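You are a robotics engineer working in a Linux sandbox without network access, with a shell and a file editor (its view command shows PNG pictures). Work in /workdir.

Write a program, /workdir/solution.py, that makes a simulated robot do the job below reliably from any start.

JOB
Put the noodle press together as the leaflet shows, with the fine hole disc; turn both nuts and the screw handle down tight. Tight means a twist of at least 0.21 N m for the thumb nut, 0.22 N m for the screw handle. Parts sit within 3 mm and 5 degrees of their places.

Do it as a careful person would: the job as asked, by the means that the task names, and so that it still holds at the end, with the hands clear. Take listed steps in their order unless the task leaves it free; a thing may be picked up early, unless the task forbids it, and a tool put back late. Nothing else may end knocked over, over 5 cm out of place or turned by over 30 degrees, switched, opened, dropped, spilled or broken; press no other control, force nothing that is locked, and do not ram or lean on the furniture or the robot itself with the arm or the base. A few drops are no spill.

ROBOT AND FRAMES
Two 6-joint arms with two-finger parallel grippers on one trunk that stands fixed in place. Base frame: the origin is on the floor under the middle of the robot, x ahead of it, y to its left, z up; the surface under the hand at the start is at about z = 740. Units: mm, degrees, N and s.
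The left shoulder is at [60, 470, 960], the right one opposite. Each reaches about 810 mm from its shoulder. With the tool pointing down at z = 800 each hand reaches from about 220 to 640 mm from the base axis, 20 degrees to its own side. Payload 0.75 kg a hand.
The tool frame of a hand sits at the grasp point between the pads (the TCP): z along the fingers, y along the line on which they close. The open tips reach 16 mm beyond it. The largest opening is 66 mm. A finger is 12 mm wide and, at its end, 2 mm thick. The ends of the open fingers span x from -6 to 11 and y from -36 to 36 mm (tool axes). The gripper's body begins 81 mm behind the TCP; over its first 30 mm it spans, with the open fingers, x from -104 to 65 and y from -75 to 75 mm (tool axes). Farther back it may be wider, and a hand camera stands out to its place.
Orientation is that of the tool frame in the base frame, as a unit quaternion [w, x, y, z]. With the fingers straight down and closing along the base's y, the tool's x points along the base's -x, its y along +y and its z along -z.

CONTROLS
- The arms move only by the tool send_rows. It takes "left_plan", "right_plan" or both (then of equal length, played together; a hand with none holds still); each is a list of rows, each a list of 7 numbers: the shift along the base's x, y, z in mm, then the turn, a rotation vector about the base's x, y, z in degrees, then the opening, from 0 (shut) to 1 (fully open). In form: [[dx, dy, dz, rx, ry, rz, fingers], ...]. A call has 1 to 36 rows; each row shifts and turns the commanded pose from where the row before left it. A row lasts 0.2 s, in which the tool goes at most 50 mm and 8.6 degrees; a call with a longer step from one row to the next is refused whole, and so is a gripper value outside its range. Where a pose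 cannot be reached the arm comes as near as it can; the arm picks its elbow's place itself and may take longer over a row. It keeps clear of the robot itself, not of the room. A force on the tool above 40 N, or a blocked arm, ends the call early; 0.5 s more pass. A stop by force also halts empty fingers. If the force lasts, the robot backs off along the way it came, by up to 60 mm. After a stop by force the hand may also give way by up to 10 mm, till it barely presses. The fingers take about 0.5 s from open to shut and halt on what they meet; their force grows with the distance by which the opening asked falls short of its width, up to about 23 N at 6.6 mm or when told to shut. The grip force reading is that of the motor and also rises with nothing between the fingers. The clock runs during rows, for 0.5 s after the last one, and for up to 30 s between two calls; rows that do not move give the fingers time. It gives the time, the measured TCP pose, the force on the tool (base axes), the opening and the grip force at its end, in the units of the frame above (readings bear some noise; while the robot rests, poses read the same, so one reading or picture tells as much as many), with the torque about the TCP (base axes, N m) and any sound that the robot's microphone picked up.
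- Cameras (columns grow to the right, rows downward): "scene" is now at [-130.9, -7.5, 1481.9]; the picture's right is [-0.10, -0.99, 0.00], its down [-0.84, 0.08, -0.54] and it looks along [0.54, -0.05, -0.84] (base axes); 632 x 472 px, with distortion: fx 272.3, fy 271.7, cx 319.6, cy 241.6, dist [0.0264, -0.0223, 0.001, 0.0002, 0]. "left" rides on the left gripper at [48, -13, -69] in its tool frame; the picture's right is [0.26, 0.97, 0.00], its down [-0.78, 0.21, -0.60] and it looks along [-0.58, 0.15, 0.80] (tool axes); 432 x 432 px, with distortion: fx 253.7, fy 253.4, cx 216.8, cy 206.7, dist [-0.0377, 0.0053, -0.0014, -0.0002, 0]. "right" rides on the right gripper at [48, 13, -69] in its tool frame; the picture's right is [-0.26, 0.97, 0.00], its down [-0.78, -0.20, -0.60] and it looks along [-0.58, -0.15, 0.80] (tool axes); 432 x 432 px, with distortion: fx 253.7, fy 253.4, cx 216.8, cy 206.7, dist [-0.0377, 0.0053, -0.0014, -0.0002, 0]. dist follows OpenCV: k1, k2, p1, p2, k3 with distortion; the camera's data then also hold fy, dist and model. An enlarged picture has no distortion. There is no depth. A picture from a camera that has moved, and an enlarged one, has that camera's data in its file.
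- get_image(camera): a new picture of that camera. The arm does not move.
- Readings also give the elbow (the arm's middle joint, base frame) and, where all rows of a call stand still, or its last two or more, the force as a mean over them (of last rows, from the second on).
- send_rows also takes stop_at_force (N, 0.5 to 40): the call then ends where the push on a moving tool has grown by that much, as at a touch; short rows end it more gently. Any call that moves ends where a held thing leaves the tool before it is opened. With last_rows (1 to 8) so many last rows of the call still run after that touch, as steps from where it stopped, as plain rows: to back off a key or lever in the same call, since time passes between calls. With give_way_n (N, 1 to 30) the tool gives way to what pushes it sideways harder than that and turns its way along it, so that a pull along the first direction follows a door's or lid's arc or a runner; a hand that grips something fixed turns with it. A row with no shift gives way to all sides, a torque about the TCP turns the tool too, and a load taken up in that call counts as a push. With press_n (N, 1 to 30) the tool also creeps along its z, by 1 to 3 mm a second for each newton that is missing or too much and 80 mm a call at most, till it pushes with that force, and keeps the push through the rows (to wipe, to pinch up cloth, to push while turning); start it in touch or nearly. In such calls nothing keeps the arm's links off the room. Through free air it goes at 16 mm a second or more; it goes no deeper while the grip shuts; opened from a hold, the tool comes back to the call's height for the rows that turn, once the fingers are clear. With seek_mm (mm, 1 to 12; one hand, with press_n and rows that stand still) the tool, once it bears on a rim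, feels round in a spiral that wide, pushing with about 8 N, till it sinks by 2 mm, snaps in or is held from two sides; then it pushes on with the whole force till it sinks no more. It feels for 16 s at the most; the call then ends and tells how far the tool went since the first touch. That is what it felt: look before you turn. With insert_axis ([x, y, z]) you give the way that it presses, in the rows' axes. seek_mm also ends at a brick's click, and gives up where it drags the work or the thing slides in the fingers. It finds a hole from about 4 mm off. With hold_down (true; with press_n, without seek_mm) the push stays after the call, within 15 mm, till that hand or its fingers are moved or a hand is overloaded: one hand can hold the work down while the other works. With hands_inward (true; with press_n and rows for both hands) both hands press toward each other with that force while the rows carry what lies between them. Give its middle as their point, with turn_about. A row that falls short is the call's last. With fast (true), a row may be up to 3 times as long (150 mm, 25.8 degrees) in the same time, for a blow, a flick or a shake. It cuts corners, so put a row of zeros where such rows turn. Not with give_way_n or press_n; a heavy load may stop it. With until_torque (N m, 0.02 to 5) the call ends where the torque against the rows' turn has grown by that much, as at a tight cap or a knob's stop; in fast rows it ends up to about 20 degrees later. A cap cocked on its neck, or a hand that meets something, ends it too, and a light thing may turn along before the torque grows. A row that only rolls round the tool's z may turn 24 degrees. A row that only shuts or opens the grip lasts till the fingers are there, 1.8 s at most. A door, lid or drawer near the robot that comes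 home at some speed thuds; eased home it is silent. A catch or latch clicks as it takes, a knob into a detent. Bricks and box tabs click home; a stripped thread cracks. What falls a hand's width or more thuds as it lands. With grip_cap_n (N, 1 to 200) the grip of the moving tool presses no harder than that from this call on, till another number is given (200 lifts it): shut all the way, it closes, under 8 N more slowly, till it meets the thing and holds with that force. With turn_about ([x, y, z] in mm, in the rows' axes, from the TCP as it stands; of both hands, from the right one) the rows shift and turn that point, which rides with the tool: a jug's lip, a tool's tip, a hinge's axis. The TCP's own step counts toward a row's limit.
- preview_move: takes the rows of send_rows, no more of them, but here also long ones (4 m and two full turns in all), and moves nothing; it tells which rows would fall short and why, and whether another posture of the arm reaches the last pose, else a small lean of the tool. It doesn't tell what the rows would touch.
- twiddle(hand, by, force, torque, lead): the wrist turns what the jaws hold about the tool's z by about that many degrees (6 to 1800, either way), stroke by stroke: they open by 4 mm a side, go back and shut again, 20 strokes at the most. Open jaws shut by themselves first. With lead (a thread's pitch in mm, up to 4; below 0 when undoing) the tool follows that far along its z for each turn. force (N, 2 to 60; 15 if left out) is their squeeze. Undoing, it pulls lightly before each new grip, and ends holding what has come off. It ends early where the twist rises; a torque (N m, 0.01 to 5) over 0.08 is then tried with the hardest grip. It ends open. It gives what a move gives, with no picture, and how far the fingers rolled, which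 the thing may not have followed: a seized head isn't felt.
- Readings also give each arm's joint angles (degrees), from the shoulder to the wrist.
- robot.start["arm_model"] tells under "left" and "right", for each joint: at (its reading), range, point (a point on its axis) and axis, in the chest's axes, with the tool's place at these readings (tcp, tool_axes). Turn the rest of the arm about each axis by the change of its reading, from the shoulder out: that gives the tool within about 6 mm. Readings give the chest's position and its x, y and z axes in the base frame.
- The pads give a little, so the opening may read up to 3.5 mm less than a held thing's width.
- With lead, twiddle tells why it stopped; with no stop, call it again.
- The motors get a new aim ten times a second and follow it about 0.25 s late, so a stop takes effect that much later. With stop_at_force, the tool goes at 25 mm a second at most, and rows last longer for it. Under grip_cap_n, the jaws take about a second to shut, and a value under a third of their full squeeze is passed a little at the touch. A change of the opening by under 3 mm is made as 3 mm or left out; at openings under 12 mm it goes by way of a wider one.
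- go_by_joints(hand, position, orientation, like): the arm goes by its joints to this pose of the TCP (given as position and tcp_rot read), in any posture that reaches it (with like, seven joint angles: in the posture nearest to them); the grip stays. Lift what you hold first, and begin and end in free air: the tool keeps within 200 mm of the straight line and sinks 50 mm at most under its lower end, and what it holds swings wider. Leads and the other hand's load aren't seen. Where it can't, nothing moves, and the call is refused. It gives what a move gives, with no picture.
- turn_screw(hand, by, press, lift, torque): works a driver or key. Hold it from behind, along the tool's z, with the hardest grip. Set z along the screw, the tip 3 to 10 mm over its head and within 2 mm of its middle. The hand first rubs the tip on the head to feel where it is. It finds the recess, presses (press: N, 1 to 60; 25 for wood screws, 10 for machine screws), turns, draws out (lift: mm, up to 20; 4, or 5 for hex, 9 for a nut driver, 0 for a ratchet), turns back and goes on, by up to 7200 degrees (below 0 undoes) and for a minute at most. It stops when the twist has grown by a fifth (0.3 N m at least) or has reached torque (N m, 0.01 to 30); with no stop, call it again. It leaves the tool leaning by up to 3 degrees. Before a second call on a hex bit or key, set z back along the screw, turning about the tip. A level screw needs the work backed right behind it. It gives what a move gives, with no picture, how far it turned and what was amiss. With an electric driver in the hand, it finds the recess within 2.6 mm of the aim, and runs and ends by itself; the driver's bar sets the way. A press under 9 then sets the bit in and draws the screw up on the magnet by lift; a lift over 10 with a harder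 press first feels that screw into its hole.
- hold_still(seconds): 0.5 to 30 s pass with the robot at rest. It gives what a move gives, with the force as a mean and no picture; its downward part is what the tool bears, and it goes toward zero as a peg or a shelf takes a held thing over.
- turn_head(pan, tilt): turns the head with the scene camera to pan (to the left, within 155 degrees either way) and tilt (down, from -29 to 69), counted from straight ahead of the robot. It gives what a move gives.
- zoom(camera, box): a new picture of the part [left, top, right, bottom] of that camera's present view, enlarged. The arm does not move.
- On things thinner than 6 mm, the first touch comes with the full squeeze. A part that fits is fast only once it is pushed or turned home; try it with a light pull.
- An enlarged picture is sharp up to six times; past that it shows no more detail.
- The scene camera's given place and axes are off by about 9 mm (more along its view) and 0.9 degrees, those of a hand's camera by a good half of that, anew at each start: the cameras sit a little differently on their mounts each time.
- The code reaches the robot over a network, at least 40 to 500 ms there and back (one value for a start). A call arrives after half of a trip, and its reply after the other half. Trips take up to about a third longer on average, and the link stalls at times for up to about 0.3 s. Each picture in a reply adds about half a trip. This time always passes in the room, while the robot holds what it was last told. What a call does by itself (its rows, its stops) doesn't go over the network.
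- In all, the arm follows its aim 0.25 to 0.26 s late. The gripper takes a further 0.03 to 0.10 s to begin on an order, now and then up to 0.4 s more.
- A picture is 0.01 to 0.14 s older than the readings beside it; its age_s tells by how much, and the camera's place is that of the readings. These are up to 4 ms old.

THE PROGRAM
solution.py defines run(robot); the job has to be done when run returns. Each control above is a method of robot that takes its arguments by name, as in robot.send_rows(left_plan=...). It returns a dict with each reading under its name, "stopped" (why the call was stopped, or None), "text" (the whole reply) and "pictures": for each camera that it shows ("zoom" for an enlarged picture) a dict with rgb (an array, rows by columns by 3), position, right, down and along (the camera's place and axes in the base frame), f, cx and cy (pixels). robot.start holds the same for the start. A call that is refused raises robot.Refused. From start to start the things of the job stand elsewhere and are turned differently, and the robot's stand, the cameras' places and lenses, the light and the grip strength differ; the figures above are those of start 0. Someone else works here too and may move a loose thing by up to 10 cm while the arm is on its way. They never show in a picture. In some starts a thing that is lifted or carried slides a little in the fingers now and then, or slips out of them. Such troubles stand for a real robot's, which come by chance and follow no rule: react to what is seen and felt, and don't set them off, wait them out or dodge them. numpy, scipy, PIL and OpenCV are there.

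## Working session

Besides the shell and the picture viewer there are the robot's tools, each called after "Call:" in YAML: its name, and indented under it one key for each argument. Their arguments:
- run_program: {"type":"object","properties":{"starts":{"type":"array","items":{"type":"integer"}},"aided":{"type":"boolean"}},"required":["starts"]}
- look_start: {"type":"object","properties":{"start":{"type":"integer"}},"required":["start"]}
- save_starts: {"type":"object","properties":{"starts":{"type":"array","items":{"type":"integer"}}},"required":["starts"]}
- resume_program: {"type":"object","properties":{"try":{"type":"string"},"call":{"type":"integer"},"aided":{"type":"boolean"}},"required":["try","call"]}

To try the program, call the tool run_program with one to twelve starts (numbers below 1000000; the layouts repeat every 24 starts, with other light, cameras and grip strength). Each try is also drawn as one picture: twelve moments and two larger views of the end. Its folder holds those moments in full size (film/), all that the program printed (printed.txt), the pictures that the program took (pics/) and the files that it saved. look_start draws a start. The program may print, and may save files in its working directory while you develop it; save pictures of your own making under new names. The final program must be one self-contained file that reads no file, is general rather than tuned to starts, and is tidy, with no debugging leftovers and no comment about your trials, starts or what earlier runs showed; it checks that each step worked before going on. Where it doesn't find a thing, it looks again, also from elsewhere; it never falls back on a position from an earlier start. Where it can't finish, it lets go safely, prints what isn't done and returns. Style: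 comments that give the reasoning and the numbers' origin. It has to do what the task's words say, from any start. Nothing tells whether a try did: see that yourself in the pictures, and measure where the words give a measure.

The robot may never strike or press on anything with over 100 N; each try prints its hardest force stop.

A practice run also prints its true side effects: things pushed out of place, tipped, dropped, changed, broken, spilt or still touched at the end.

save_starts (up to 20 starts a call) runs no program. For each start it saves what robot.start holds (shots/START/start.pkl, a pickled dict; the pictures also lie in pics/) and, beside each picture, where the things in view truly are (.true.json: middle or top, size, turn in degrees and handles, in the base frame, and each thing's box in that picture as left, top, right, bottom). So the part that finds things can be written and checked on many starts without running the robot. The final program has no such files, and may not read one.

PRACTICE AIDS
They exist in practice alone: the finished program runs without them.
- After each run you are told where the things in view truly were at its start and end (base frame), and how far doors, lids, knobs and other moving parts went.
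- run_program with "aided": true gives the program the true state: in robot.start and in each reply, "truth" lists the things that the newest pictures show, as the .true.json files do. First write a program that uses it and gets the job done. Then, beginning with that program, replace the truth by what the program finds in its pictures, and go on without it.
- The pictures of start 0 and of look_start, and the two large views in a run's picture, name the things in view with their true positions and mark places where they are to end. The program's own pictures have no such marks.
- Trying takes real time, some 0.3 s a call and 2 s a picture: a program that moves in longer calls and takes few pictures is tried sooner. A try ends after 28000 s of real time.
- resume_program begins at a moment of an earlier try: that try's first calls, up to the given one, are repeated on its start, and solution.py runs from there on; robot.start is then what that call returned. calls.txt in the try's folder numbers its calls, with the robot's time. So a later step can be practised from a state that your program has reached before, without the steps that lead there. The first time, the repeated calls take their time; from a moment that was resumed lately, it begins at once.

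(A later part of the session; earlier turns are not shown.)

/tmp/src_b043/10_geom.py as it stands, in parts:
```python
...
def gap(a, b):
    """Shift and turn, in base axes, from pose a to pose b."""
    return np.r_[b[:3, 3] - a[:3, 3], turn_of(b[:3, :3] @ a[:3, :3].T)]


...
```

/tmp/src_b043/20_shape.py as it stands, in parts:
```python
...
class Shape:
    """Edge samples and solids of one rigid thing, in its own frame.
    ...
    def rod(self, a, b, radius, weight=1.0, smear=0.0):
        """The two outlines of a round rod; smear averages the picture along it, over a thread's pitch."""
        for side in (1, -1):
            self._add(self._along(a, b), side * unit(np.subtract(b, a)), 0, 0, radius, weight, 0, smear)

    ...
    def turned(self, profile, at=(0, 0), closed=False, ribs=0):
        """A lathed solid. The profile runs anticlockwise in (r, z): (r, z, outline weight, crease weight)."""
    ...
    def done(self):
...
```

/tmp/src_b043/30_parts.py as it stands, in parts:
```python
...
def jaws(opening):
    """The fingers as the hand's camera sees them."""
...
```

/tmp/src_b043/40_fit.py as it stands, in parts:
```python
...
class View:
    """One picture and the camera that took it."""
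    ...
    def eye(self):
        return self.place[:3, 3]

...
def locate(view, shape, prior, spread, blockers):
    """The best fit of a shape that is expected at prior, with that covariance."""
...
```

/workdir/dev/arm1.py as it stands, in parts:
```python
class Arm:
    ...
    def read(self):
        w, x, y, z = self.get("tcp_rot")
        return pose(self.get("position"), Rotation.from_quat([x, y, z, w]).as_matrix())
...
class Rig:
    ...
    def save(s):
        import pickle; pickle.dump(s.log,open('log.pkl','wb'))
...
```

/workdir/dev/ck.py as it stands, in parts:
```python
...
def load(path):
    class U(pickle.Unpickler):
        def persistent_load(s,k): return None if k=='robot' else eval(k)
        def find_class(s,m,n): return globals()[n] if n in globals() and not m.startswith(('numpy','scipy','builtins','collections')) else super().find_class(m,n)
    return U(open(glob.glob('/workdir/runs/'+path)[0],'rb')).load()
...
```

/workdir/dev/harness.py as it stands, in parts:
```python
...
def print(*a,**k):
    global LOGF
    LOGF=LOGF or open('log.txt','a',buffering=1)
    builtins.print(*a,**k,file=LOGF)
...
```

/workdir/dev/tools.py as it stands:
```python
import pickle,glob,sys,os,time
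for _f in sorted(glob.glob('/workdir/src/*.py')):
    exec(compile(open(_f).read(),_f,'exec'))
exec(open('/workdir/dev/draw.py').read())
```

```bash
cd /workdir; R=$(ls -d runs/043*98); ls $R | head -30; grep -n -i "trouble\|trying\|piston" $R/log.txt | head -80
```

```text
calls.txt
ck_155.pkl
ck_207.pkl
ck_222.pkl
ck_267.pkl
ck_282.pkl
ck_297.pkl
ck_312.pkl
ck_327.pkl
ck_342.pkl
ck_357.pkl
ck_372.pkl
ck_387.pkl
ck_402.pkl
ck_417.pkl
ck_432.pkl
ck_56.pkl
ck_77.pkl
ck_97.pkl
film
film.png
log.txt
ov
pics
printed.txt
readings.txt
solution.py
8:    [17] scene sees piston  ok sc 0.70 n 141 sur 0.0 d [ 0.3 -0.  -0.3 -0.  -0.  -0. ] err [ -7.8 -11.   -5.5] tilt 0.0/0
23:    [26] left sees piston  NO sc 0.71 n 8 sur 0.0 d [-0.   0.1 -0.   0.  -0.  -0. ] err [-2.9 -3.3 -5.5] tilt 0.0/0
30:    [28] left sees piston  ok sc 0.76 n 43 sur 0.1 d [-0.4  0.2 -0.1  0.  -0.  -0. ] err [-2.7 -2.6 -5.5] tilt 0.0/0
49:    [40] right sees piston  NO sc 0.00 n 0 sur 0.0 d [0. 0. 0. 0. 0. 0.] err [-1.7 -2.7 -5.5] tilt 0.0/0
59:    [56] scene sees piston  ok sc 0.75 n 141 sur 0.1 d [ 0.6 -0.1 -0.1 -0.  -0.  -0. ] err [-1.5 -2.7 -5.5] tilt 0.0/0
70:[56 t=81] PICK piston right from [ 443.6 -100.7  740. ] tilt 0 w 17.8 back False
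71:    [59] right sees piston  NO sc 0.06 n 347 sur 0.1 d [ 0.5  0.3 -0.   0.  -0.  -0. ] err [ 0.6 82.3 -5.5] tilt 0.0/0
72:    [60] right sees piston  NO sc 0.10 n 215 sur 12.3 d [23.8 27.1  1.2  0.  -0.  -0.1] err [ 0.6 82.3 -5.5] tilt 0.0/0
73:    [61] right sees piston  NO sc 0.08 n 266 sur 0.4 d [ 2.5 -0.8 -1.9 -3.1 -0.7 -0. ] err [ 0.6 82.3 -5.5] tilt 0.0/0
74:[61 t=123]   FORGET piston [ 443.6 -100.7  740. ]
75:[61 t=123] TROUBLE the piston is not where it was
76:Trying again, as the piston is not where it was.
87:    [77] scene sees piston  ok sc 0.70 n 141 sur 0.0 d [ 0.4 -0.1 -0.3 -0.  -0.  -0. ] err [-1.3 -3.  -5.5] tilt 0.0/0
94:[77 t=131] PICK piston right from [ 441.7 -186.   740. ] tilt 0 w 17.8 back False
95:    [79] right sees piston  NO sc 0.44 n 347 sur 0.8 d [ 0.2  1.5  1.1 -0.1 -0.1  3.7] err [-1.3 -3.  -5.5] tilt 0.0/0
96:    [80] right sees piston  NO sc 0.53 n 281 sur 0.6 d [ 0.5  1.4  0.4 -0.2 -0.1 -6.4] err [-1.3 -3.  -5.5] tilt 0.0/0
97:    [81] right sees piston  NO sc 0.57 n 271 sur 0.1 d [ 0.4  1.4  0.7 -0.1 -0.2  3.5] err [-1.3 -3.  -5.5] tilt 0.0/0
98:[81 t=171]   FORGET piston [ 441.7 -186.   740. ]
99:[81 t=171] TROUBLE the piston is not where it was
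100:Trying again, as the piston is not where it was.
111:    [97] scene sees piston  ok sc 0.52 n 97 sur 0.0 d [ 0.2 -0.1 -0.3  0.  -0.   0. ] err [  9.4  -6.8 -18.9] tilt 102.0/0
164:    [155] scene sees piston  ok sc 0.52 n 97 sur 0.0 d [ 0.2 -0.1 -0.2 -0.  -0.   0. ] err [  9.4  -6.4 -18.9] tilt 102.0/0
216:[191 t=434] TROUBLE the left hand cannot reach that far
217:Trying again, as the left hand cannot reach that far.
223:    [207] scene sees piston  ok sc 0.52 n 97 sur 0.0 d [ 0.1 -0.  -0.2 -0.  -0.  -0. ] err [  9.3  -6.4 -18.9] tilt 102.0/0
234:    [222] scene sees piston  ok sc 0.52 n 97 sur 0.0 d [ 0.1 -0.1 -0.2 -0.  -0.  -0. ] err [  9.3  -6.4 -18.9] tilt 102.0/0
281:    [267] scene sees piston  ok sc 0.49 n 97 sur 0.0 d [ 0.2 -0.  -0.2 -0.  -0.  -0. ] err [  9.2  -6.3 -18.9] tilt 102.0/0
285:== checkpoint 267 piston t=543 cpu=402
316:[267 t=543] TROUBLE neither hand gets the piston to its place
317:Trying again, as neither hand gets the piston to its place.
322:    [282] scene sees piston  ok sc 0.50 n 97 sur 0.0 d [ 0.2 -0.  -0.2 -0.  -0.  -0. ] err [  9.3  -6.3 -18.9] tilt 102.0/0
326:== checkpoint 282 piston t=543 cpu=426
357:[282 t=543] TROUBLE neither hand gets the piston to its place
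358:Trying again, as neither hand gets the piston to its place.
363:    [297] scene sees piston  ok sc 0.50 n 97 sur 0.0 d [ 0.1 -0.  -0.2 -0.  -0.  -0. ] err [  9.3  -6.3 -18.9] tilt 102.0/0
367:== checkpoint 297 piston t=543 cpu=451
398:[297 t=543] TROUBLE neither hand gets the piston to its place
399:Trying again, as neither hand gets the piston to its place.
404:    [312] scene sees piston  ok sc 0.51 n 97 sur 0.0 d [ 0.1 -0.  -0.2 -0.  -0.   0. ] err [  9.3  -6.3 -18.9] tilt 102.0/0
408:== checkpoint 312 piston t=543 cpu=475
441:[312 t=543] TROUBLE neither hand gets the piston to its place
442:Trying again, as neither hand gets the piston to its place.
447:    [327] scene sees piston  ok sc 0.51 n 97 sur 0.0 d [ 0.1 -0.  -0.2 -0.  -0.   0. ] err [  9.3  -6.3 -18.9] tilt 102.0/0
451:== checkpoint 327 piston t=543 cpu=505
484:[327 t=543] TROUBLE neither hand gets the piston to its place
485:Trying again, as neither hand gets the piston to its place.
490:    [342] scene sees piston  ok sc 0.52 n 97 sur 0.0 d [ 0.1 -0.1 -0.2 -0.  -0.   0. ] err [  9.3  -6.3 -18.9] tilt 101.9/0
494:== checkpoint 342 piston t=543 cpu=534
527:[342 t=543] TROUBLE neither hand gets the piston to its place
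528:Trying again, as neither hand gets the piston to its place.
533:    [357] scene sees piston  ok sc 0.51 n 97 sur 0.0 d [ 0.1 -0.1 -0.2 -0.  -0.  -0. ] err [  9.3  -6.3 -18.9] tilt 101.9/0
537:== checkpoint 357 piston t=543 cpu=564
570:[357 t=543] TROUBLE neither hand gets the piston to its place
571:Trying again, as neither hand gets the piston to its place.
576:    [372] scene sees piston  ok sc 0.51 n 97 sur 0.0 d [ 0.1 -0.  -0.2 -0.  -0.  -0. ] err [  9.3  -6.3 -18.9] tilt 101.9/0
580:== checkpoint 372 piston t=543 cpu=593
613:[372 t=543] TROUBLE neither hand gets the piston to its place
614:Trying again, as neither hand gets the piston to its place.
619:    [387] scene sees piston  ok sc 0.53 n 97 sur 0.0 d [ 0.1 -0.  -0.2 -0.  -0.  -0. ] err [  9.3  -6.3 -18.9] tilt 101.9/0
623:== checkpoint 387 piston t=543 cpu=619
656:[387 t=543] TROUBLE neither hand gets the piston to its place
657:Trying again, as neither hand gets the piston to its place.
662:    [402] scene sees piston  ok sc 0.53 n 97 sur 0.0 d [ 0.1 -0.  -0.2 -0.  -0.  -0. ] err [  9.3  -6.3 -18.9] tilt 101.9/0
666:== checkpoint 402 piston t=543 cpu=646
699:[402 t=543] TROUBLE neither hand gets the piston to its place
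700:Trying again, as neither hand gets the piston to its place.
705:    [417] scene sees piston  ok sc 0.54 n 97 sur 0.0 d [ 0.1 -0.  -0.2 -0.  -0.  -0. ] err [  9.3  -6.3 -18.9] tilt 101.9/0
709:== checkpoint 417 piston t=543 cpu=675
742:[417 t=543] TROUBLE neither hand gets the piston to its place
743:Trying again, as neither hand gets the piston to its place.
748:    [432] scene sees piston  ok sc 0.55 n 97 sur 0.0 d [ 0.2 -0.1 -0.2 -0.  -0.   0. ] err [  9.3  -6.3 -18.9] tilt 101.9/0
752:== checkpoint 432 piston t=543 cpu=704
785:[432 t=543] TROUBLE neither hand gets the piston to its place
786:[432 t=543] TROUBLE neither hand gets the piston to its place
787:Giving up, as neither hand gets the piston to its place.
788:Not done: piston, bar, first nut, second nut, screw
789:!61 the piston is not where it was; !81 the piston is not where it was; dish@1.1; [dish]; !191 the left hand cannot reach that far; [disc]; [barrel]; !267 neither hand gets the piston to its place; !282 neither hand gets the piston to its place; !297 neither hand gets the piston to its place; !312 neither hand gets the piston to its place; !327 neither hand gets the piston to its place; !342 neither hand gets the piston to its place; !357 neither hand gets the piston to its place; !372 neither hand gets the piston to its place; !387 neither hand gets the piston to its place; !402 neither hand gets the piston to its place; !417 neither hand gets the piston to its place; !432 neither hand gets the piston to its place; !432 neither hand gets the piston to its place
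790:[432 t=543] END cpu 733 rss 295 pending ['piston', 'bar', 'first nut', 'second nut', 'screw']
```

```bash
cd /workdir; cat > dev/scorestat.py <<'E'
import re,glob,collections,numpy as np,sys
T=collections.defaultdict(list); F=collections.defaultdict(list)
for f in sorted(glob.glob('runs/0[3-9]*/log.txt')):
    if int(f[5:8])<int(sys.argv[1]): continue
    for l in open(f):
        m=re.match(r'\s+\[(\d+)\] (\w+) sees (.+?)\s+(ok|NO) sc ([\d.]+) n (\d+) sur ([\d.]+) d \[(.*?)\] err \[(.*?)\]',l)
        if not m: continue
        n,cam,name,ok,sc,cnt,sur,d,err=m.groups(); err=np.array(err.split(),float); d=np.array(d.split(),float)
        name=name.replace('first ','').replace('second ','')
        if int(cnt)<12: continue
        key=(name,'scene' if cam=='scene' else 'hand')
        e=np.hypot(*err[:2])
        if ok=='NO': e2=np.hypot(*(err[:2]+d[:2]))
        else: e2=e
        if e2<6: T[key].append((float(sc),int(cnt),f[5:-8],n,ok))
        elif e2>20: F[key].append((float(sc),int(cnt),f[5:-8],n,ok,round(e2)))
for k in sorted(T):
    s=np.array([t[0] for t in T[k]]); print(k,len(s),'q',np.round(np.quantile(s,[0,.01,.05,.25,.5]),2)); print('   low',sorted(T[k])[:6]); print('   false',sorted(F[k])[::-1][:6])
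E
python3 dev/scorestat.py 36
```

```text
('bar', 'hand') 1108 q [0.33 0.48 0.6  0.77 0.87]
   low [(0.33, 265, '043_start73', '831', 'NO'), (0.38, 220, '043_start72', '678', 'NO'), (0.45, 167, '042_start35', '896', 'NO'), (0.45, 267, '043_start77', '951', 'NO'), (0.45, 290, '043_start77', '983', 'NO'), (0.46, 277, '043_start77', '943', 'NO')]
   false [(0.54, 98, '042_start50', '498', 'ok', 60), (0.47, 358, '038_start6', '345', 'NO', 29), (0.41, 370, '038_start6', '344', 'NO', 45), (0.26, 439, '040_start4', '178', 'NO', 52), (0.23, 442, '038_start6', '343', 'NO', 69), (0.2, 204, '042_start50', '541', 'NO', 70)]
('bar', 'scene') 334 q [0.7  0.77 0.8  0.88 0.94]
   low [(0.7, 341, '043_start72', '832', 'ok'), (0.76, 293, '043_start57', '906', 'ok'), (0.77, 322, '043_start57', '736', 'ok'), (0.77, 364, '043_start57', '446', 'ok'), (0.78, 277, '042_start54', '998', 'ok'), (0.78, 278, '042_start54', '912', 'ok')]
   false [(0.93, 317, '043_start77', '22', 'ok', 24), (0.93, 267, '042_start56', '14', 'ok', 25), (0.85, 323, '043_start57', '17', 'ok', 21), (0.58, 113, '042_start50', '589', 'ok', 124), (0.58, 113, '042_start50', '574', 'ok', 124), (0.58, 112, '042_start50', '604', 'ok', 124)]
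('barrel', 'hand') 362 q [0.58 0.63 0.67 0.74 0.79]
   low [(0.58, 264, '043_start57', '287', 'ok'), (0.58, 301, '043_start57', '294', 'ok'), (0.63, 32, '043_start51', '43', 'ok'), (0.63, 266, '038_start6', '254', 'ok'), (0.63, 267, '038_start2', '285', 'ok'), (0.64, 267, '038_start2', '289', 'ok')]
   false [(0.27, 211, '043_start101', '216', 'NO', 25), (0.17, 162, '038_start35', '164', 'NO', 39), (0.03, 322, '038_start35', '165', 'NO', 71), (0.03, 314, '043_start101', '214', 'NO', 70), (0.02, 323, '038_start35', '163', 'NO', 72)]
('barrel', 'scene') 187 q [0.29 0.44 0.6  0.78 0.82]
   low [(0.29, 187, '042_start54', '22', 'NO'), (0.3, 190, '042_start48', '17', 'NO'), (0.46, 196, '043_start72', '17', 'ok'), (0.49, 151, '043_start101', '18', 'ok'), (0.5, 168, '038_start35', '182', 'ok'), (0.51, 187, '042_start54', '269', 'ok')]
   false [(0.75, 134, '042_start56', '14', 'ok', 22), (0.49, 165, '043_start77', '22', 'ok', 21)]
('disc', 'hand') 376 q [0.17 0.25 0.36 0.81 0.9 ]
   low [(0.17, 162, '042_start49', '443', 'NO'), (0.2, 161, '042_start49', '653', 'NO'), (0.23, 161, '042_start49', '583', 'NO'), (0.23, 163, '042_start49', '659', 'NO'), (0.26, 163, '042_start49', '474', 'NO'), (0.27, 163, '042_start49', '404', 'NO')]
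   false [(1.0, 19, '038_start6', '45', 'ok', 97), (1.0, 17, '041_start0', '37', 'ok', 101), (0.99, 19, '038_start10', '40', 'ok', 94), (0.98, 19, '042_start54', '45', 'ok', 100)]
('disc', 'scene') 303 q [0.8  0.81 0.83 0.88 0.9 ]
   low [(0.8, 74, '038_start4', '137', 'ok'), (0.8, 74, '038_start4', '171', 'ok'), (0.8, 79, '042_start52', '150', 'ok'), (0.81, 73, '038_start4', '199', 'ok'), (0.81, 73, '038_start4', '305', 'ok'), (0.81, 79, '042_start52', '318', 'ok')]
   false [(0.99, 71, '038_start6', '66', 'ok', 98), (0.99, 69, '042_start54', '113', 'ok', 98), (0.98, 71, '038_start6', '969', 'ok', 286), (0.98, 71, '038_start6', '929', 'ok', 286), (0.98, 71, '038_start6', '746', 'ok', 286), (0.98, 71, '038_start6', '583', 'ok', 285)]
('dish', 'hand') 652 q [0.2  0.41 0.65 0.82 0.89]
   low [(0.2, 390, '042_start5', '1088', 'NO'), (0.22, 375, '042_start5', '1031', 'NO'), (0.24, 335, '042_start48', '210', 'NO'), (0.25, 310, '038_start4', '152', 'NO'), (0.3, 286, '042_start5', '1050', 'NO'), (0.32, 348, '038_start4', '153', 'NO')]
   false [(0.67, 69, '042_start5', '1165', 'ok', 109), (0.23, 362, '042_start27', '138', 'NO', 85), (0.22, 275, '038_start1', '152', 'NO', 33), (0.2, 398, '042_start5', '1168', 'NO', 102), (0.15, 320, '042_start55', '73', 'NO', 46), (0.15, 203, '042_start5', '1192', 'NO', 97)]
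('dish', 'scene') 102 q [0.31 0.31 0.45 0.66 0.77]
   low [(0.31, 289, '038_start1', '17', 'NO'), (0.31, 359, '038_start6', '66', 'NO'), (0.39, 361, '038_start6', '106', 'NO'), (0.44, 346, '042_start54', '66', 'NO'), (0.45, 286, '043_start101', '18', 'ok'), (0.45, 306, '042_start5', '17', 'ok')]
   false [(0.79, 283, '042_start56', '14', 'ok', 25), (0.58, 318, '043_start77', '22', 'ok', 21)]
('frame', 'hand') 2532 q [0.33 0.5  0.6  0.75 0.82]
   low [(0.33, 265, '043_start73', '831', 'ok'), (0.36, 314, '042_start5', '1257', 'NO'), (0.38, 115, '038_start35', '493', 'NO'), (0.38, 220, '043_start72', '678', 'ok'), (0.4, 29, '042_start35', '116', 'NO'), (0.4, 99, '038_start35', '507', 'NO')]
   false [(0.37, 182, '043_start72', '112', 'NO', 22), (0.19, 359, '042_start50', '492', 'NO', 58)]
('frame', 'scene') 429 q [0.66 0.68 0.71 0.75 0.79]
   low [(0.66, 645, '038_start8', '56', 'ok'), (0.67, 550, '038_start1', '450', 'ok'), (0.67, 651, '038_start1', '294', 'ok'), (0.68, 481, '038_start1', '738', 'ok'), (0.68, 486, '038_start1', '620', 'ok'), (0.68, 501, '038_start1', '497', 'ok')]
   false [(0.75, 575, '043_start77', '22', 'ok', 23), (0.74, 624, '043_start57', '17', 'ok', 21), (0.71, 644, '042_start56', '14', 'ok', 21), (0.17, 632, '040_start9', '153', 'NO', 54), (0.09, 527, '042_start50', '489', 'NO', 62), (0.09, 525, '042_start50', '558', 'NO', 63)]
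('nut', 'hand') 1090 q [0.38 0.46 0.55 0.67 0.74]
   low [(0.38, 172, '038_start5', '937', 'NO'), (0.39, 154, '043_start74', '802', 'NO'), (0.4, 170, '038_start35', '501', 'NO'), (0.41, 137, '038_start10', '493', 'NO'), (0.43, 162, '043_start74', '804', 'NO'), (0.43, 172, '038_start2', '582', 'NO')]
   false [(0.92, 28, '038_start5', '1107', 'ok', 245), (0.88, 26, '038_start5', '1031', 'ok', 243), (0.86, 26, '038_start5', '1007', 'ok', 243), (0.83, 26, '038_start5', '1104', 'ok', 243), (0.77, 26, '038_start5', '1079', 'ok', 243), (0.74, 27, '038_start5', '1055', 'ok', 243)]
('nut', 'scene') 642 q [0.18 0.68 0.73 0.84 0.9 ]
   low [(0.18, 41, '042_start50', '489', 'NO'), (0.66, 48, '038_start2', '366', 'ok'), (0.67, 48, '038_start2', '56', 'ok'), (0.67, 51, '038_start10', '56', 'ok'), (0.68, 48, '038_start2', '272', 'ok'), (0.68, 48, '038_start2', '429', 'ok')]
   false [(0.97, 57, '043_start77', '22', 'ok', 21), (0.96, 57, '043_start77', '22', 'ok', 22), (0.89, 35, '042_start56', '14', 'ok', 20), (0.87, 50, '043_start57', '17', 'ok', 20), (0.76, 56, '043_start57', '17', 'ok', 21), (0.68, 49, '038_start33', '492', 'ok', 256)]
('piston', 'hand') 324 q [0.31 0.46 0.58 0.67 0.72]
   low [(0.31, 321, '043_start51', '320', 'NO'), (0.44, 347, '043_start98', '79', 'NO'), (0.44, 349, '043_start73', '306', 'NO'), (0.46, 349, '043_start73', '314', 'ok'), (0.47, 295, '043_start51', '321', 'NO'), (0.47, 331, '042_start50', '352', 'ok')]
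   false [(0.13, 194, '043_start74', '58', 'NO', 128), (0.1, 215, '043_start98', '60', 'NO', 112), (0.08, 266, '043_start98', '61', 'NO', 82), (0.07, 281, '043_start74', '57', 'NO', 87), (0.06, 347, '043_start98', '59', 'NO', 83), (0.05, 347, '043_start74', '56', 'NO', 87)]
('piston', 'scene') 193 q [0.55 0.58 0.62 0.67 0.73]
   low [(0.55, 130, '038_start33', '132', 'ok'), (0.58, 139, '039_start9', '56', 'ok'), (0.58, 139, '041_start9', '56', 'ok'), (0.58, 150, '038_start35', '270', 'ok'), (0.59, 130, '038_start33', '183', 'ok'), (0.6, 130, '038_start33', '224', 'ok')]
   false [(0.71, 112, '042_start56', '14', 'ok', 23), (0.69, 140, '043_start77', '22', 'ok', 22), (0.57, 160, '043_start57', '17', 'ok', 21)]
('screw', 'hand') 576 q [0.29 0.5  0.53 0.59 0.64]
   low [(0.29, 209, '038_start33', '854', 'NO'), (0.4, 21, '043_start72', '26', 'NO'), (0.46, 39, '042_start54', '33', 'ok'), (0.46, 203, '043_start57', '779', 'ok'), (0.48, 202, '038_start10', '949', 'ok'), (0.49, 210, '038_start6', '818', 'ok')]
   false []
('screw', 'scene') 350 q [0.55 0.59 0.62 0.69 0.73]
   low [(0.55, 146, '043_start101', '793', 'ok'), (0.57, 158, '043_start77', '855', 'ok'), (0.58, 169, '043_start72', '276', 'ok'), (0.59, 143, '043_start101', '829', 'ok'), (0.6, 147, '042_start5', '782', 'ok'), (0.6, 157, '043_start57', '635', 'ok')]
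   false [(0.79, 143, '043_start77', '22', 'ok', 22), (0.79, 118, '042_start56', '14', 'ok', 21)]
```

```bash
cd /workdir; cat dev/show.py; cat dev/ck.py; cat dev/draw.py; sed -n '/\[318\]/,/\[330\]/p' runs/043_start51/log.txt | head -30;  sed -n '/\[304\]/,/\[316\]/p' runs/043_start73/log.txt | head -30
```

```text
# usage: show.py run call [call...]  -> /tmp/a.png with overlays
exec(open('/workdir/dev/tools.py').read())
K={k.name:k for k in list(globals().values()) if isinstance(k,Kind)}
class C: place=np.eye(4); arm=None
ims=[]; up=float(os.environ.get('UP',1)); d=sorted(glob.glob('/workdir/runs/'+sys.argv[1]+'*'))[0]
for n in sys.argv[2:]:
    e=pickle.load(open(d+'/ov/%04d.pkl'%int(n),'rb')); C.place=e['place']
    v=View(dict(rgb=cv2.imdecode(e['jpg'],1),f=e['f'],cx=e['cx'],cy=e['cy']),C)
    it=[(K[k].shape,p) for k,p in e['things']]+[(jaws(o),p) for o,p in e['jaws']]
    im=overlay(v,[] if os.environ.get('RAW') else it,up,it); cv2.putText(im,'%s %s %s'%(n,e['name'],e['ok']),(3,14),0,.5,(255,0,0),1); ims.append(im)
montage(ims,min(len(ims),int(os.environ.get('COLS',3))))
# offline helpers: load a checkpoint and a saved panorama
exec(open('/workdir/dev/tools.py').read())
np.set_printoptions(precision=1,suppress=True,linewidth=200)
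def load(path):
    class U(pickle.Unpickler):
        def persistent_load(s,k): return None if k=='robot' else eval(k)
        def find_class(s,m,n): return globals()[n] if n in globals() and not m.startswith(('numpy','scipy','builtins','collections')) else super().find_class(m,n)
    return U(open(glob.glob('/workdir/runs/'+path)[0],'rb')).load()
def pano(job,path,times=4.5):
    cam=job.rig.head; rgb=cv2.imread(glob.glob('/workdir/runs/'+path)[0])[...,::-1]
    pixel=cam.sees(np.r_[grid(*ZONE.T, (TABLE, TABLE + 100)), [[850, 0, TABLE + 290]]])[0]; low=pixel.min(0).clip(0,cam.size)
    c=((cam.whole.cx, cam.whole.cy) - low) * times
    return View(dict(rgb=rgb,f=cam.whole.f*times,cx=c[0],cy=c[1]),cam)
np.set_printoptions(precision=2,suppress=True,linewidth=200)
def overlay(view,items,up=2,others=()):
    im=cv2.resize(view.rgb,None,fx=up,fy=up,interpolation=cv2.INTER_CUBIC)
    im=(255*(im/255.)**0.7).astype(np.uint8)
    for shape,place in items:
        t=Trace(view,shape,place,[o for o in others if o[0] is not shape or o[1] is not place],spacing=5,most=1000)
        if not len(t): continue
        px,_,_=t.pixels(place)
        for (u,v),w in zip((px+.5)*up-.5,t.weight):
            cv2.circle(im,(int(round(u*16)),int(round(v*16))),12,(255,0,255) if w>=.6 else (0,255,255),-1,cv2.LINE_AA,4)
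    return im
def montage(ims,cols,path='/tmp/a.png'):
    from PIL import Image
    w=max(i.shape[1] for i in ims); h=max(i.shape[0] for i in ims)
    W=Image.new('RGB',(w*cols,h*((len(ims)+cols-1)//cols)))
    for k,i in enumerate(ims): W.paste(Image.fromarray(i),(w*(k%cols),h*(k//cols)))
    W.save(path)
NAMES={'press frame':FRAME,'catch dish':DISH,'fine hole disc':DISC,'star disc':DISC,'press barrel':BARREL,'press piston':PISTON,'cross bar':BAR,'thumb nut':NUT,'screw handle':SCREW}
```

```bash
cd /workdir; grep -n "sees piston" runs/043_start51/log.txt | tail -14;  grep -n "sees piston" runs/043_start73/log.txt | tail -14; python3 dev/show.py 043_start51 320 321 && cp /tmp/a.png /tmp/a1.png && python3 dev/show.py 043_start73 306 314 && cp /tmp/a.png /tmp/a2.png && python3 dev/show.py 043_start98 79 81 && python3 -c "
from PIL import Image
ims=[Image.open('/tmp/%s.png'%n) for n in ('a1','a2','a')]
W=Image.new('RGB',(864,432*3))
for k,i in enumerate(ims): W.paste(i,(0,432*k))
W.save('/tmp/a.png')" && echo ok
```

```text
273:    [322] right sees piston  ok sc 0.63 n 286 sur 0.1 d [-1.1 -1.4  0.3  0.3 -0.8 -2.1] err [-3.3 -3.4 -5.3] tilt 0.9/0
274:    [324] right sees piston  ok sc 0.63 n 338 sur 0.7 d [-0.1 -0.1  0.1 -0.  -0.3  3.2] err [-3.6 -3.5 -5. ] tilt 1.1/0
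276:    [327] right sees piston  ok sc 0.61 n 334 sur 0.2 d [-0.   0.2  0.1  0.  -0.1  0.2] err [-3.7 -3.4 -4.9] tilt 1.2/0
278:    [332] right sees piston  ok sc 0.53 n 291 sur 0.3 d [ 0.1 -0.1 -0.6  0.  -0.3 -0. ] err [-4.  -3.7 -5.4] tilt 1.2/0
281:    [334] right sees piston  ok sc 0.68 n 303 sur 0.2 d [ 0.   0.  -0.1 -0.1 -0.  -0. ] err [-3.1 -1.3 -6.7] tilt 0.2/2
284:    [340] right sees piston  ok sc 0.67 n 339 sur 2.4 d [ 2.8  0.8 -1.   0.3 -0.6  0.2] err [-4.3 -1.  -5.5] tilt 0.1/0
290:    [356] scene sees piston  ok sc 0.76 n 159 sur 0.4 d [ 1.3  0.7  0.1 -0.  -0.   0. ] err [-3.5 -0.6 -5.5] tilt 0.1/0
296:    [359] left sees piston  ok sc 0.83 n 346 sur 1.0 d [ 0.2  0.3  0.2 -0.  -0.4 -0. ] err [-3.6 -0.5 -5.5] tilt 0.2/0
297:    [361] left sees piston  ok sc 0.81 n 347 sur 0.4 d [ 0.3  0.1 -0.2 -0.  -0.1  0. ] err [-3.5 -0.4 -5.5] tilt 0.2/0
299:    [364] left sees piston  ok sc 0.82 n 347 sur 0.2 d [ 0.1  0.  -0.  -0.1 -0.1  0. ] err [-3.5 -0.4 -5.5] tilt 0.2/0
301:    [369] left sees piston  ok sc 0.78 n 300 sur 0.3 d [-0.4  0.1 -0.2 -0.1 -0.3  0. ] err [-3.8 -0.9 -5.5] tilt 0.8/0
304:    [372] left sees piston  ok sc 0.80 n 301 sur 0.3 d [-0.   0.   0.2  0.1 -0.2  0. ] err [-4.4 -2.  -4.9] tilt 0.5/0
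309:    [381] left sees piston  ok sc 0.78 n 301 sur 0.0 d [-0.   0.   0.1  0.  -0.   0. ] err [-3.6 -1.6 -5. ] tilt 0.2/1
316:    [389] left sees piston  ok sc 0.93 n 236 sur 0.5 d [ 0.3 -0.9 -0.5 -0.  -0.5  0. ] err [-2.4 -1.8 -4.4] tilt 0.7/0
97:    [94] scene sees piston  ok sc 0.79 n 152 sur 0.1 d [ 0.4 -0.1 -0.3 -0.  -0.  -0. ] err [-1.2  1.9 -5.5] tilt 0.1/0
197:    [214] scene sees piston  ok sc 0.83 n 152 sur 0.1 d [ 0.3 -0.1 -0.3 -0.  -0.  -0. ] err [-0.5  2.5 -5.5] tilt 0.1/0
231:    [258] scene sees piston  ok sc 0.82 n 152 sur 0.1 d [ 0.3 -0.1 -0.3 -0.  -0.  -0. ] err [-0.4  2.5 -5.5] tilt 0.2/0
264:    [303] scene sees piston  ok sc 0.85 n 152 sur 0.0 d [ 0.1 -0.  -0.2 -0.  -0.  -0. ] err [-0.4  2.6 -5.5] tilt 0.2/0
270:    [306] left sees piston  NO sc 0.44 n 349 sur 1.4 d [ 2.1 -0.2  0.9 -0.1 -0.1 -2.6] err [-0.4  2.6 -5.5] tilt 0.2/0
271:    [307] left sees piston  ok sc 0.61 n 319 sur 0.6 d [ 2.4 -0.1  0.4  0.  -0.3  2.4] err [ 1.5  2.4 -5.5] tilt 0.3/0
272:    [309] left sees piston  ok sc 0.64 n 350 sur 0.8 d [-0.2 -0.1  0.4 -0.2 -0.   2.1] err [ 1.4  2.5 -5.5] tilt 0.3/0
274:    [314] left sees piston  ok sc 0.46 n 349 sur 0.2 d [-0.3 -0.1 -0.  -0.1 -0.   1.2] err [ 1.1  2.5 -5.5] tilt 0.4/0
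276:    [316] left sees piston  ok sc 0.50 n 348 sur 0.4 d [ 0.2  0.   0.4 -0.  -0.1 -1.3] err [ 1.3  2.5 -5.5] tilt 0.4/0
278:    [321] left sees piston  ok sc 0.74 n 320 sur 2.0 d [-0.8 -0.   1.2 -0.5 -0.6  0. ] err [ 0.8  3.7 -5.1] tilt 1.4/0
281:    [323] left sees piston  ok sc 0.74 n 318 sur 0.3 d [-0.2  0.2  0.5  0.3  0.2 -0. ] err [ 0.2  4.7 -5. ] tilt 0.4/1
286:    [328] left sees piston  ok sc 0.72 n 319 sur 0.1 d [-0.   0.   0.1 -0.  -0.   0. ] err [-0.2  4.1 -4.9] tilt 0.4/1
289:    [333] left sees piston  ok sc 0.72 n 317 sur 0.0 d [-0.  -0.   0.1 -0.  -0.   0. ] err [-0.3  3.5 -4.4] tilt 0.1/1
296:    [341] left sees piston  ok sc 0.87 n 224 sur 0.5 d [-0.6 -0.4 -0.9 -0.5 -0.5  0. ] err [ 0.   3.8 -4.6] tilt 0.7/0
ok
```

View /tmp/a.png

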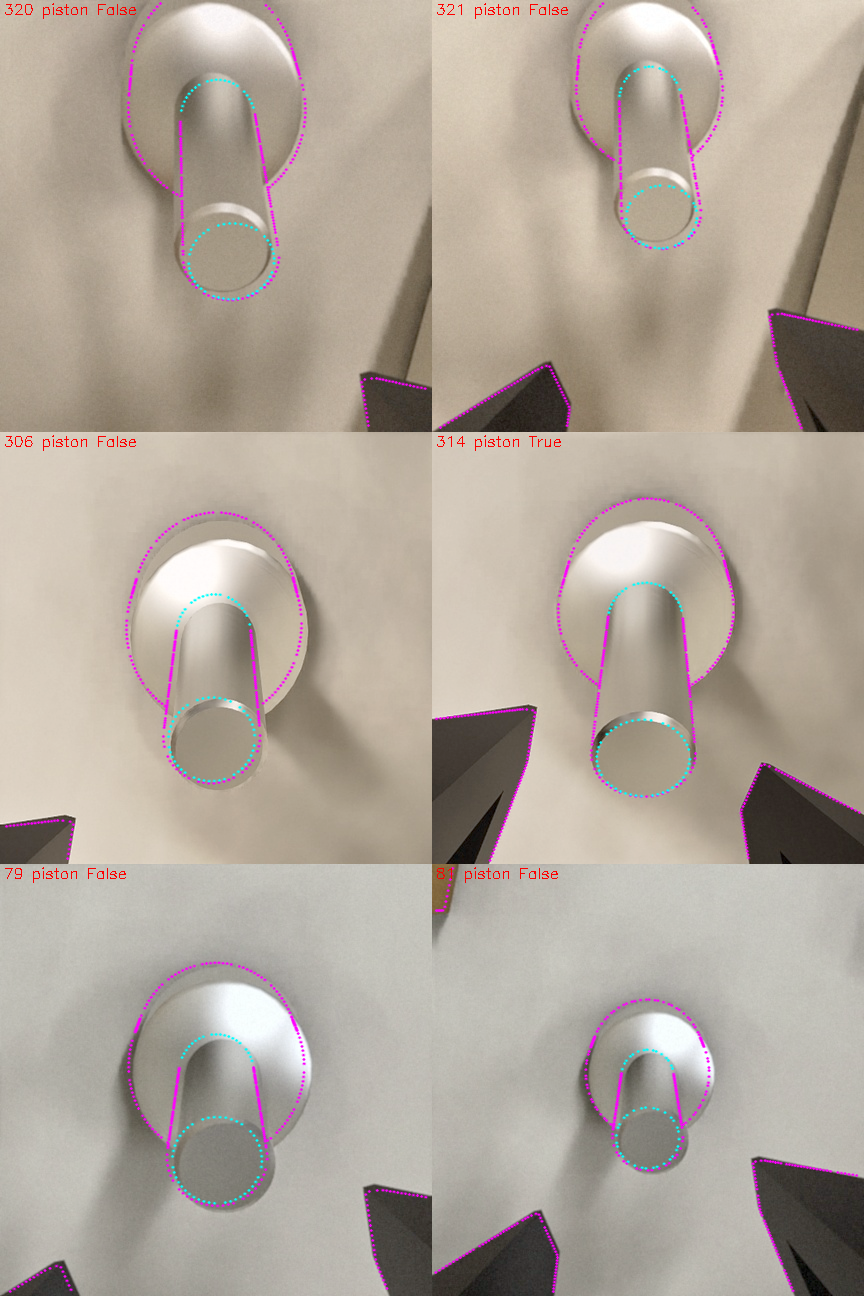

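```bash
cd /workdir; cat dev/tools.py | head -20; cat > dev/pistw.py <<'E'
exec(open('/workdir/dev/ck.py').read())
K={k.name:k for k in list(globals().values()) if isinstance(k,Kind)}
class C: place=np.eye(4); arm=None
cases=[]
for f in sorted(glob.glob('/workdir/runs/04[23]*/log.txt')):
    d=os.path.dirname(f)
    import re
    for l in open(f):
        m=re.match(r'\s+\[(\d+)\] (left|right|scene) sees piston\s+(ok|NO) sc ([\d.]+) n (\d+)',l)
        if m and int(m[5])>60:
            p=d+'/ov/%04d.pkl'%int(m[1])
            if os.path.exists(p):
                e=pickle.load(open(p,'rb'))
                if e['name']=='piston' and m[2]!='scene': cases.append((d[-11:],m[1],float(m[4]),e))
print(len(cases))
def shape(bottom,side,crease1,crease2,top1,top2,root):
    s=Shape(1.0)
    s.turned([(0,0,0,0),(19.9,0,bottom,0),(20.9,1,bottom,0),(20.9,19,1,crease1),(19.9,20,1,crease2),(8.9,20,0,root),(8.9,74,1,top1),(7.9,75,1,top2),(0,75,0,0)])
    s.rod((0,0,2),(0,0,18),20.9,side); s.rod((0,0,20),(0,0,73),8.9,side)
    return s.done()
V={'old':shape(1,1,0,0,0,.3,.4),'a':shape(.3,1,1,0,0,.3,.4),'b':shape(.3,1,0,1,0,.3,.4),'c':shape(.3,1,1,0,.5,.5,.2),'d':shape(.3,.6,1,0,1,1,.1)}
R={k:[] for k in V}; D={k:[] for k in V}
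for run,n,sc,e in cases:
    C.place=e['place']; v=View(dict(rgb=cv2.imdecode(e['jpg'],1),f=e['f'],cx=e['cx'],cy=e['cy']),C)
    bl=[(K[k].shape,p) for k,p in e['things'] if k!='piston']+[(jaws(o),p) for o,p in e['jaws']]
    prior=[p for k,p in e['things'] if k=='piston'][0]
    for k,s in V.items():
        f=locate(v,s,prior,np.diag(np.square([1.5,1.5,1,.5,.5,.5])),bl); R[k].append(f.score); D[k].append(gap(prior,f.place)[:3])
true=np.array([c[2]>.25 for c in cases])
for k in V:
    r=np.array(R[k]); print(k,np.round(np.quantile(r[true],[0,.02,.1,.25,.5,.75]),2),'false',np.round(r[~true],2),'shift',np.round(np.abs(np.array(D[k])[true]).mean(0),2))
E
time python3 dev/pistw.py
```

```text
import pickle,glob,sys,os,time
for _f in sorted(glob.glob('/workdir/src/*.py')):
    exec(compile(open(_f).read(),_f,'exec'))
exec(open('/workdir/dev/draw.py').read())
202
old [0.5 0.6 0.7 0.7 0.7 0.8] false [0.1 0.1 0.1 0.1 0.1 0.1] shift [0.1 0.1 0.3]
a [0.6 0.6 0.6 0.7 0.7 0.8] false [0.1 0.1 0.1 0.1 0.1 0.1] shift [0.2 0.1 0.3]
b [0.5 0.5 0.5 0.6 0.6 0.6] false [0.1 0.1 0.1 0.1 0.1 0.1] shift [0.1 0.1 0.4]
c [0.6 0.6 0.6 0.7 0.7 0.7] false [0.1 0.1 0.1 0.1 0.1 0.1] shift [0.1 0.1 0.3]
d [0.6 0.6 0.6 0.7 0.7 0.7] false [0.1 0.1 0.1 0.1 0.1 0.1] shift [0.2 0.1 0.3]
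real	1m48.357s
user	1m48.382s
sys	0m0.099s
```

```bash
cd /workdir; for s in 74 101; do grep -n -B14 -A12 "TROUBLE the frame is not" runs/043_start$s/log.txt | cut -c1-170; echo; done
```

```text
400-[497 t=897] PICK bar right from [ 619.7 -207.   740. ] tilt 30 w 30 back False
401-    [500] right sees bar     ok sc 0.84 n 304 sur 1.5 d [ 1.4  1.6 -0.7 -0.1  0.1 -0.1] err [1.4 0.6 6.1] tilt 0.2/0
402-    [502] right sees bar     ok sc 0.92 n 314 sur 0.4 d [ 0.1  0.6 -0.1  0.1  0.  -0. ] err [1.5 0.9 6.1] tilt 0.2/0
403-    settle right in 4: [-0.2  0.   1.1  0.  -0.2  0.2]
404-    [507] right sees bar     ok sc 0.94 n 322 sur 0.2 d [ 0.2  0.3 -0.1  0.   0.   0. ] err [1.7 1.1 6. ] tilt 0.2/0
405-[510 t=922]   grasped right 30.0 25.4
406-    [514] right sees bar     ok sc 0.88 n 327 sur 0.1 d [ 0.3  0.1  0.2  0.6 -0.1  0.3] err [2.1 1.2 6.2] tilt 0.5/0
407-[514 t=927]   picked 30.0 26.6 in hand [ 0.6 -0.2  2.  -0.4 -0.6 -0.1]
408-[514 t=927] BRING bar
409-    [516] right sees bar     ok sc 0.87 n 325 sur 0.0 d [-0.1 -0.1  0.   0.  -0.1  0. ] err [3.9 2.1 6.3] tilt 0.7/1
410-    [517] right sees frame   NO sc 0.00 n 0 sur 0.0 d [0. 0. 0. 0. 0. 0.] err [3.  0.6 0.2] tilt 0.2/0
411-    [518] right sees frame   NO sc 0.00 n 0 sur 0.0 d [0. 0. 0. 0. 0. 0.] err [3.  0.6 0.2] tilt 0.2/0
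412-    [519] right sees frame   NO sc 0.00 n 0 sur 0.0 d [0. 0. 0. 0. 0. 0.] err [3.  0.6 0.2] tilt 0.2/0
413-[519 t=932]   FORGET frame [ 374.6 -131.6  740.3]
414:[519 t=932] TROUBLE the frame is not where it was
415-Trying again, as the frame is not where it was.
416-[532 t=937]   FORGET frame [ 374.6 -131.6  740.3]
417-    [532] scene sees frame   ok sc 0.72 n 539 sur 0.3 d [ 0.1 -0.2 -0.3 -0.1  0.   0. ] err [ 3.   0.6 -0. ] tilt 0.0/0
418-    [532] scene sees screw   ok sc 0.84 n 127 sur 0.0 d [ 0.3 -0.2 -0.4  0.  -0.  -0. ] err [ 2.5 -0.2 -0.5] tilt 93.1/93
419-    [532] scene sees block   ok sc 0.93 n 164 sur 0.3 d [-0.8  0.5  1.2  0.   0.  -0. ]
420-    [532] scene sees disc    ok sc 0.88 n 55 sur 0.0 d [ 0.1  0.1 -0.3  0.   0.   0.1] err [2.1 0.8 0.5] tilt 0.0/0
421-    [532] scene sees first nut ok sc 0.79 n 39 sur 0.0 d [ 0.1  0.  -0.1 -0.   0.  -0. ] err [2.1 0.1 1.9] tilt 0.0/0
422-    [532] scene sees second nut ok sc 0.74 n 44 sur 0.0 d [ 0.   0.1 -0.2  0.   0.   0. ] err [1.2 0.3 1.9] tilt 0.0/0
423-== checkpoint 532 bar t=937 cpu=236
424-[532 t=937] PICK bar right from [ 277.8 -471.5 1096.4] tilt 2 w 30 back False
425-[532 t=937]   picked 30.0 25.8 in hand [-0. -0. -0.  0.  0.  0.]
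426-[532 t=937] BRING bar
427-    [534] right sees bar     ok sc 0.86 n 325 sur 0.0 d [-0. -0.  0. -0. -0. -0.] err [3.6 1.8 5.7] tilt 0.6/1
428-    [535] right sees frame   NO sc 0.00 n 0 sur 0.0 d [0. 0. 0. 0. 0. 0.] err [ 3.   0.6 -0. ] tilt 0.0/0
429-    [536] right sees frame   NO sc 0.00 n 0 sur 0.0 d [0. 0. 0. 0. 0. 0.] err [ 3.   0.6 -0. ] tilt 0.0/0
430-    [537] right sees frame   NO sc 0.00 n 0 sur 0.0 d [0. 0. 0. 0. 0. 0.] err [ 3.   0.6 -0. ] tilt 0.0/0
431-[537 t=945]   FORGET frame [ 374.9 -131.5  740. ]
432:[537 t=945] TROUBLE the frame is not where it was
433-Trying again, as the frame is not where it was.
434-[537 t=945]   PUT ASIDE
435-[537 t=945] LAY bar [ 405. -455.  740.]
436-    [539] right sees bar     ok sc 0.86 n 327 sur 0.0 d [ 0.  -0.1 -0.  -0.  -0.1  0. ] err [ 0.4 -3.   5.8] tilt 0.6/1
437-    push short [-1.5  0.7 -2.9] [-7.3, -1.9, 6.2]
438-[541 t=956]   let go bar None tilt 0.5 tool None
439-    [545] right sees bar     ok sc 0.91 n 313 sur 1.3 d [ 1.1  0.8 -1.3  0.3 -0.1  0.2] err [ 0.3 -2.3  6.1] tilt 0.0/0
440-[558 t=966]   FORGET frame [ 374.9 -131.5  740. ]
441-    [558] scene sees frame   ok sc 0.74 n 539 sur 0.3 d [ 0.1 -0.2 -0.3 -0.1  0.   0. ] err [ 2.9  0.4 -0. ] tilt 0.0/0
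442-    [558] scene sees bar     ok sc 0.88 n 310 sur 1.5 d [ 0.5  2.4  0.1 -0.   0.  -0.1] err [ 0.7 -1.   6.1] tilt 0.0/0
443-    [558] scene sees screw   ok sc 0.84 n 127 sur 0.0 d [ 0.3 -0.3 -0.4  0.  -0.  -0. ] err [ 2.3 -0.6 -0.6] tilt 93.1/93
444-    [558] scene sees block   ok sc 0.92 n 164 sur 0.3 d [-0.8  0.4  1.2  0.   0.  -0. ]

296-[370 t=542] PICK bar left from [394.6   1.7 740. ] tilt 20 w 30 back False
297-    [373] left sees bar     ok sc 0.99 n 315 sur 1.3 d [ 1.9 -0.7 -1.1  0.   0.  -0. ] err [0.2 1.3 6.1] tilt 0.0/0
298-    [375] left sees bar     ok sc 0.97 n 320 sur 0.2 d [ 0.1 -0.3 -0.2 -0.   0.   0. ] err [0.2 1.1 6.1] tilt 0.0/0
299-    settle left in 1: [-0.1  0.5  0.7  0.1 -0.   0.6]
300-    [377] left sees bar     ok sc 0.95 n 321 sur 0.1 d [-0.   0.2 -0.1 -0.   0.  -0. ] err [0.2 1.3 6.1] tilt 0.0/0
301-[380 t=563]   grasped left 29.9 26.9
302-    [383] left sees bar     ok sc 0.94 n 326 sur 0.2 d [ 0.3 -0.7  0.2 -0.6 -0.5  0.1] err [1.1 1.8 5.9] tilt 0.9/1
303-[383 t=566]   picked 29.9 26.7 in hand [-1.8 -0.1 -0.   0.4 -0.6  0.1]
304-[383 t=566] BRING bar
305-    [385] left sees bar     ok sc 0.94 n 326 sur 0.0 d [ 0.1  0.  -0.   0.  -0.   0. ] err [-0.7  3.2  5.7] tilt 0.7/1
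306-    [386] left sees frame   NO sc 0.00 n 0 sur 0.0 d [0. 0. 0. 0. 0. 0.] err [-1.2  3.7 -0.3] tilt 0.1/0
307-    [387] left sees frame   NO sc 0.00 n 0 sur 0.0 d [0. 0. 0. 0. 0. 0.] err [-1.2  3.7 -0.3] tilt 0.1/0
308-    [388] left sees frame   NO sc 0.00 n 0 sur 0.0 d [0. 0. 0. 0. 0. 0.] err [-1.2  3.7 -0.3] tilt 0.1/0
309-[388 t=572]   FORGET frame [473.8 262.4 739.7]
310:[388 t=572] TROUBLE the frame is not where it was
311-Trying again, as the frame is not where it was.
312-[404 t=577]   FORGET frame [473.8 262.4 739.7]
313-    [404] scene sees frame   ok sc 0.76 n 517 sur 1.0 d [ 2.   0.7 -2.1 -0.1 -0.   0. ] err [-1.3  3.6 -0. ] tilt 0.0/0
314-    [404] scene sees screw   ok sc 0.75 n 148 sur 0.0 d [ 0.2 -0.2 -0.5 -0.   0.  -0. ] err [ 0.5  1.8 -0.4] tilt 92.9/93
315-    [404] scene sees block   ok sc 0.90 n 182 sur 0.3 d [-0.9  0.2  1.4  0.   0.1 -0. ]
316-    [404] scene sees disc    ok sc 0.87 n 60 sur 0.0 d [ 0.1  0.1 -0.2  0.   0.  -0.1] err [-3.   1.5  0.5] tilt 0.1/0
317-    [404] scene sees first nut ok sc 0.97 n 53 sur 0.0 d [ 0.1 -0.1 -0.2 -0.   0.   0. ] err [0.  1.7 1.9] tilt 0.0/0
318-    [404] scene sees second nut ok sc 0.95 n 52 sur 0.0 d [ 0.1 -0.  -0.2 -0.   0.   0. ] err [-1.6  1.9  1.9] tilt 0.0/0
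319-== checkpoint 404 bar t=577 cpu=118
320-[404 t=577] PICK bar left from [ 277.8  468.9 1095. ] tilt 1 w 30 back False
321-[404 t=577]   picked 29.9 27.4 in hand [0. 0. 0. 0. 0. 0.]
322-[404 t=577] BRING bar
```

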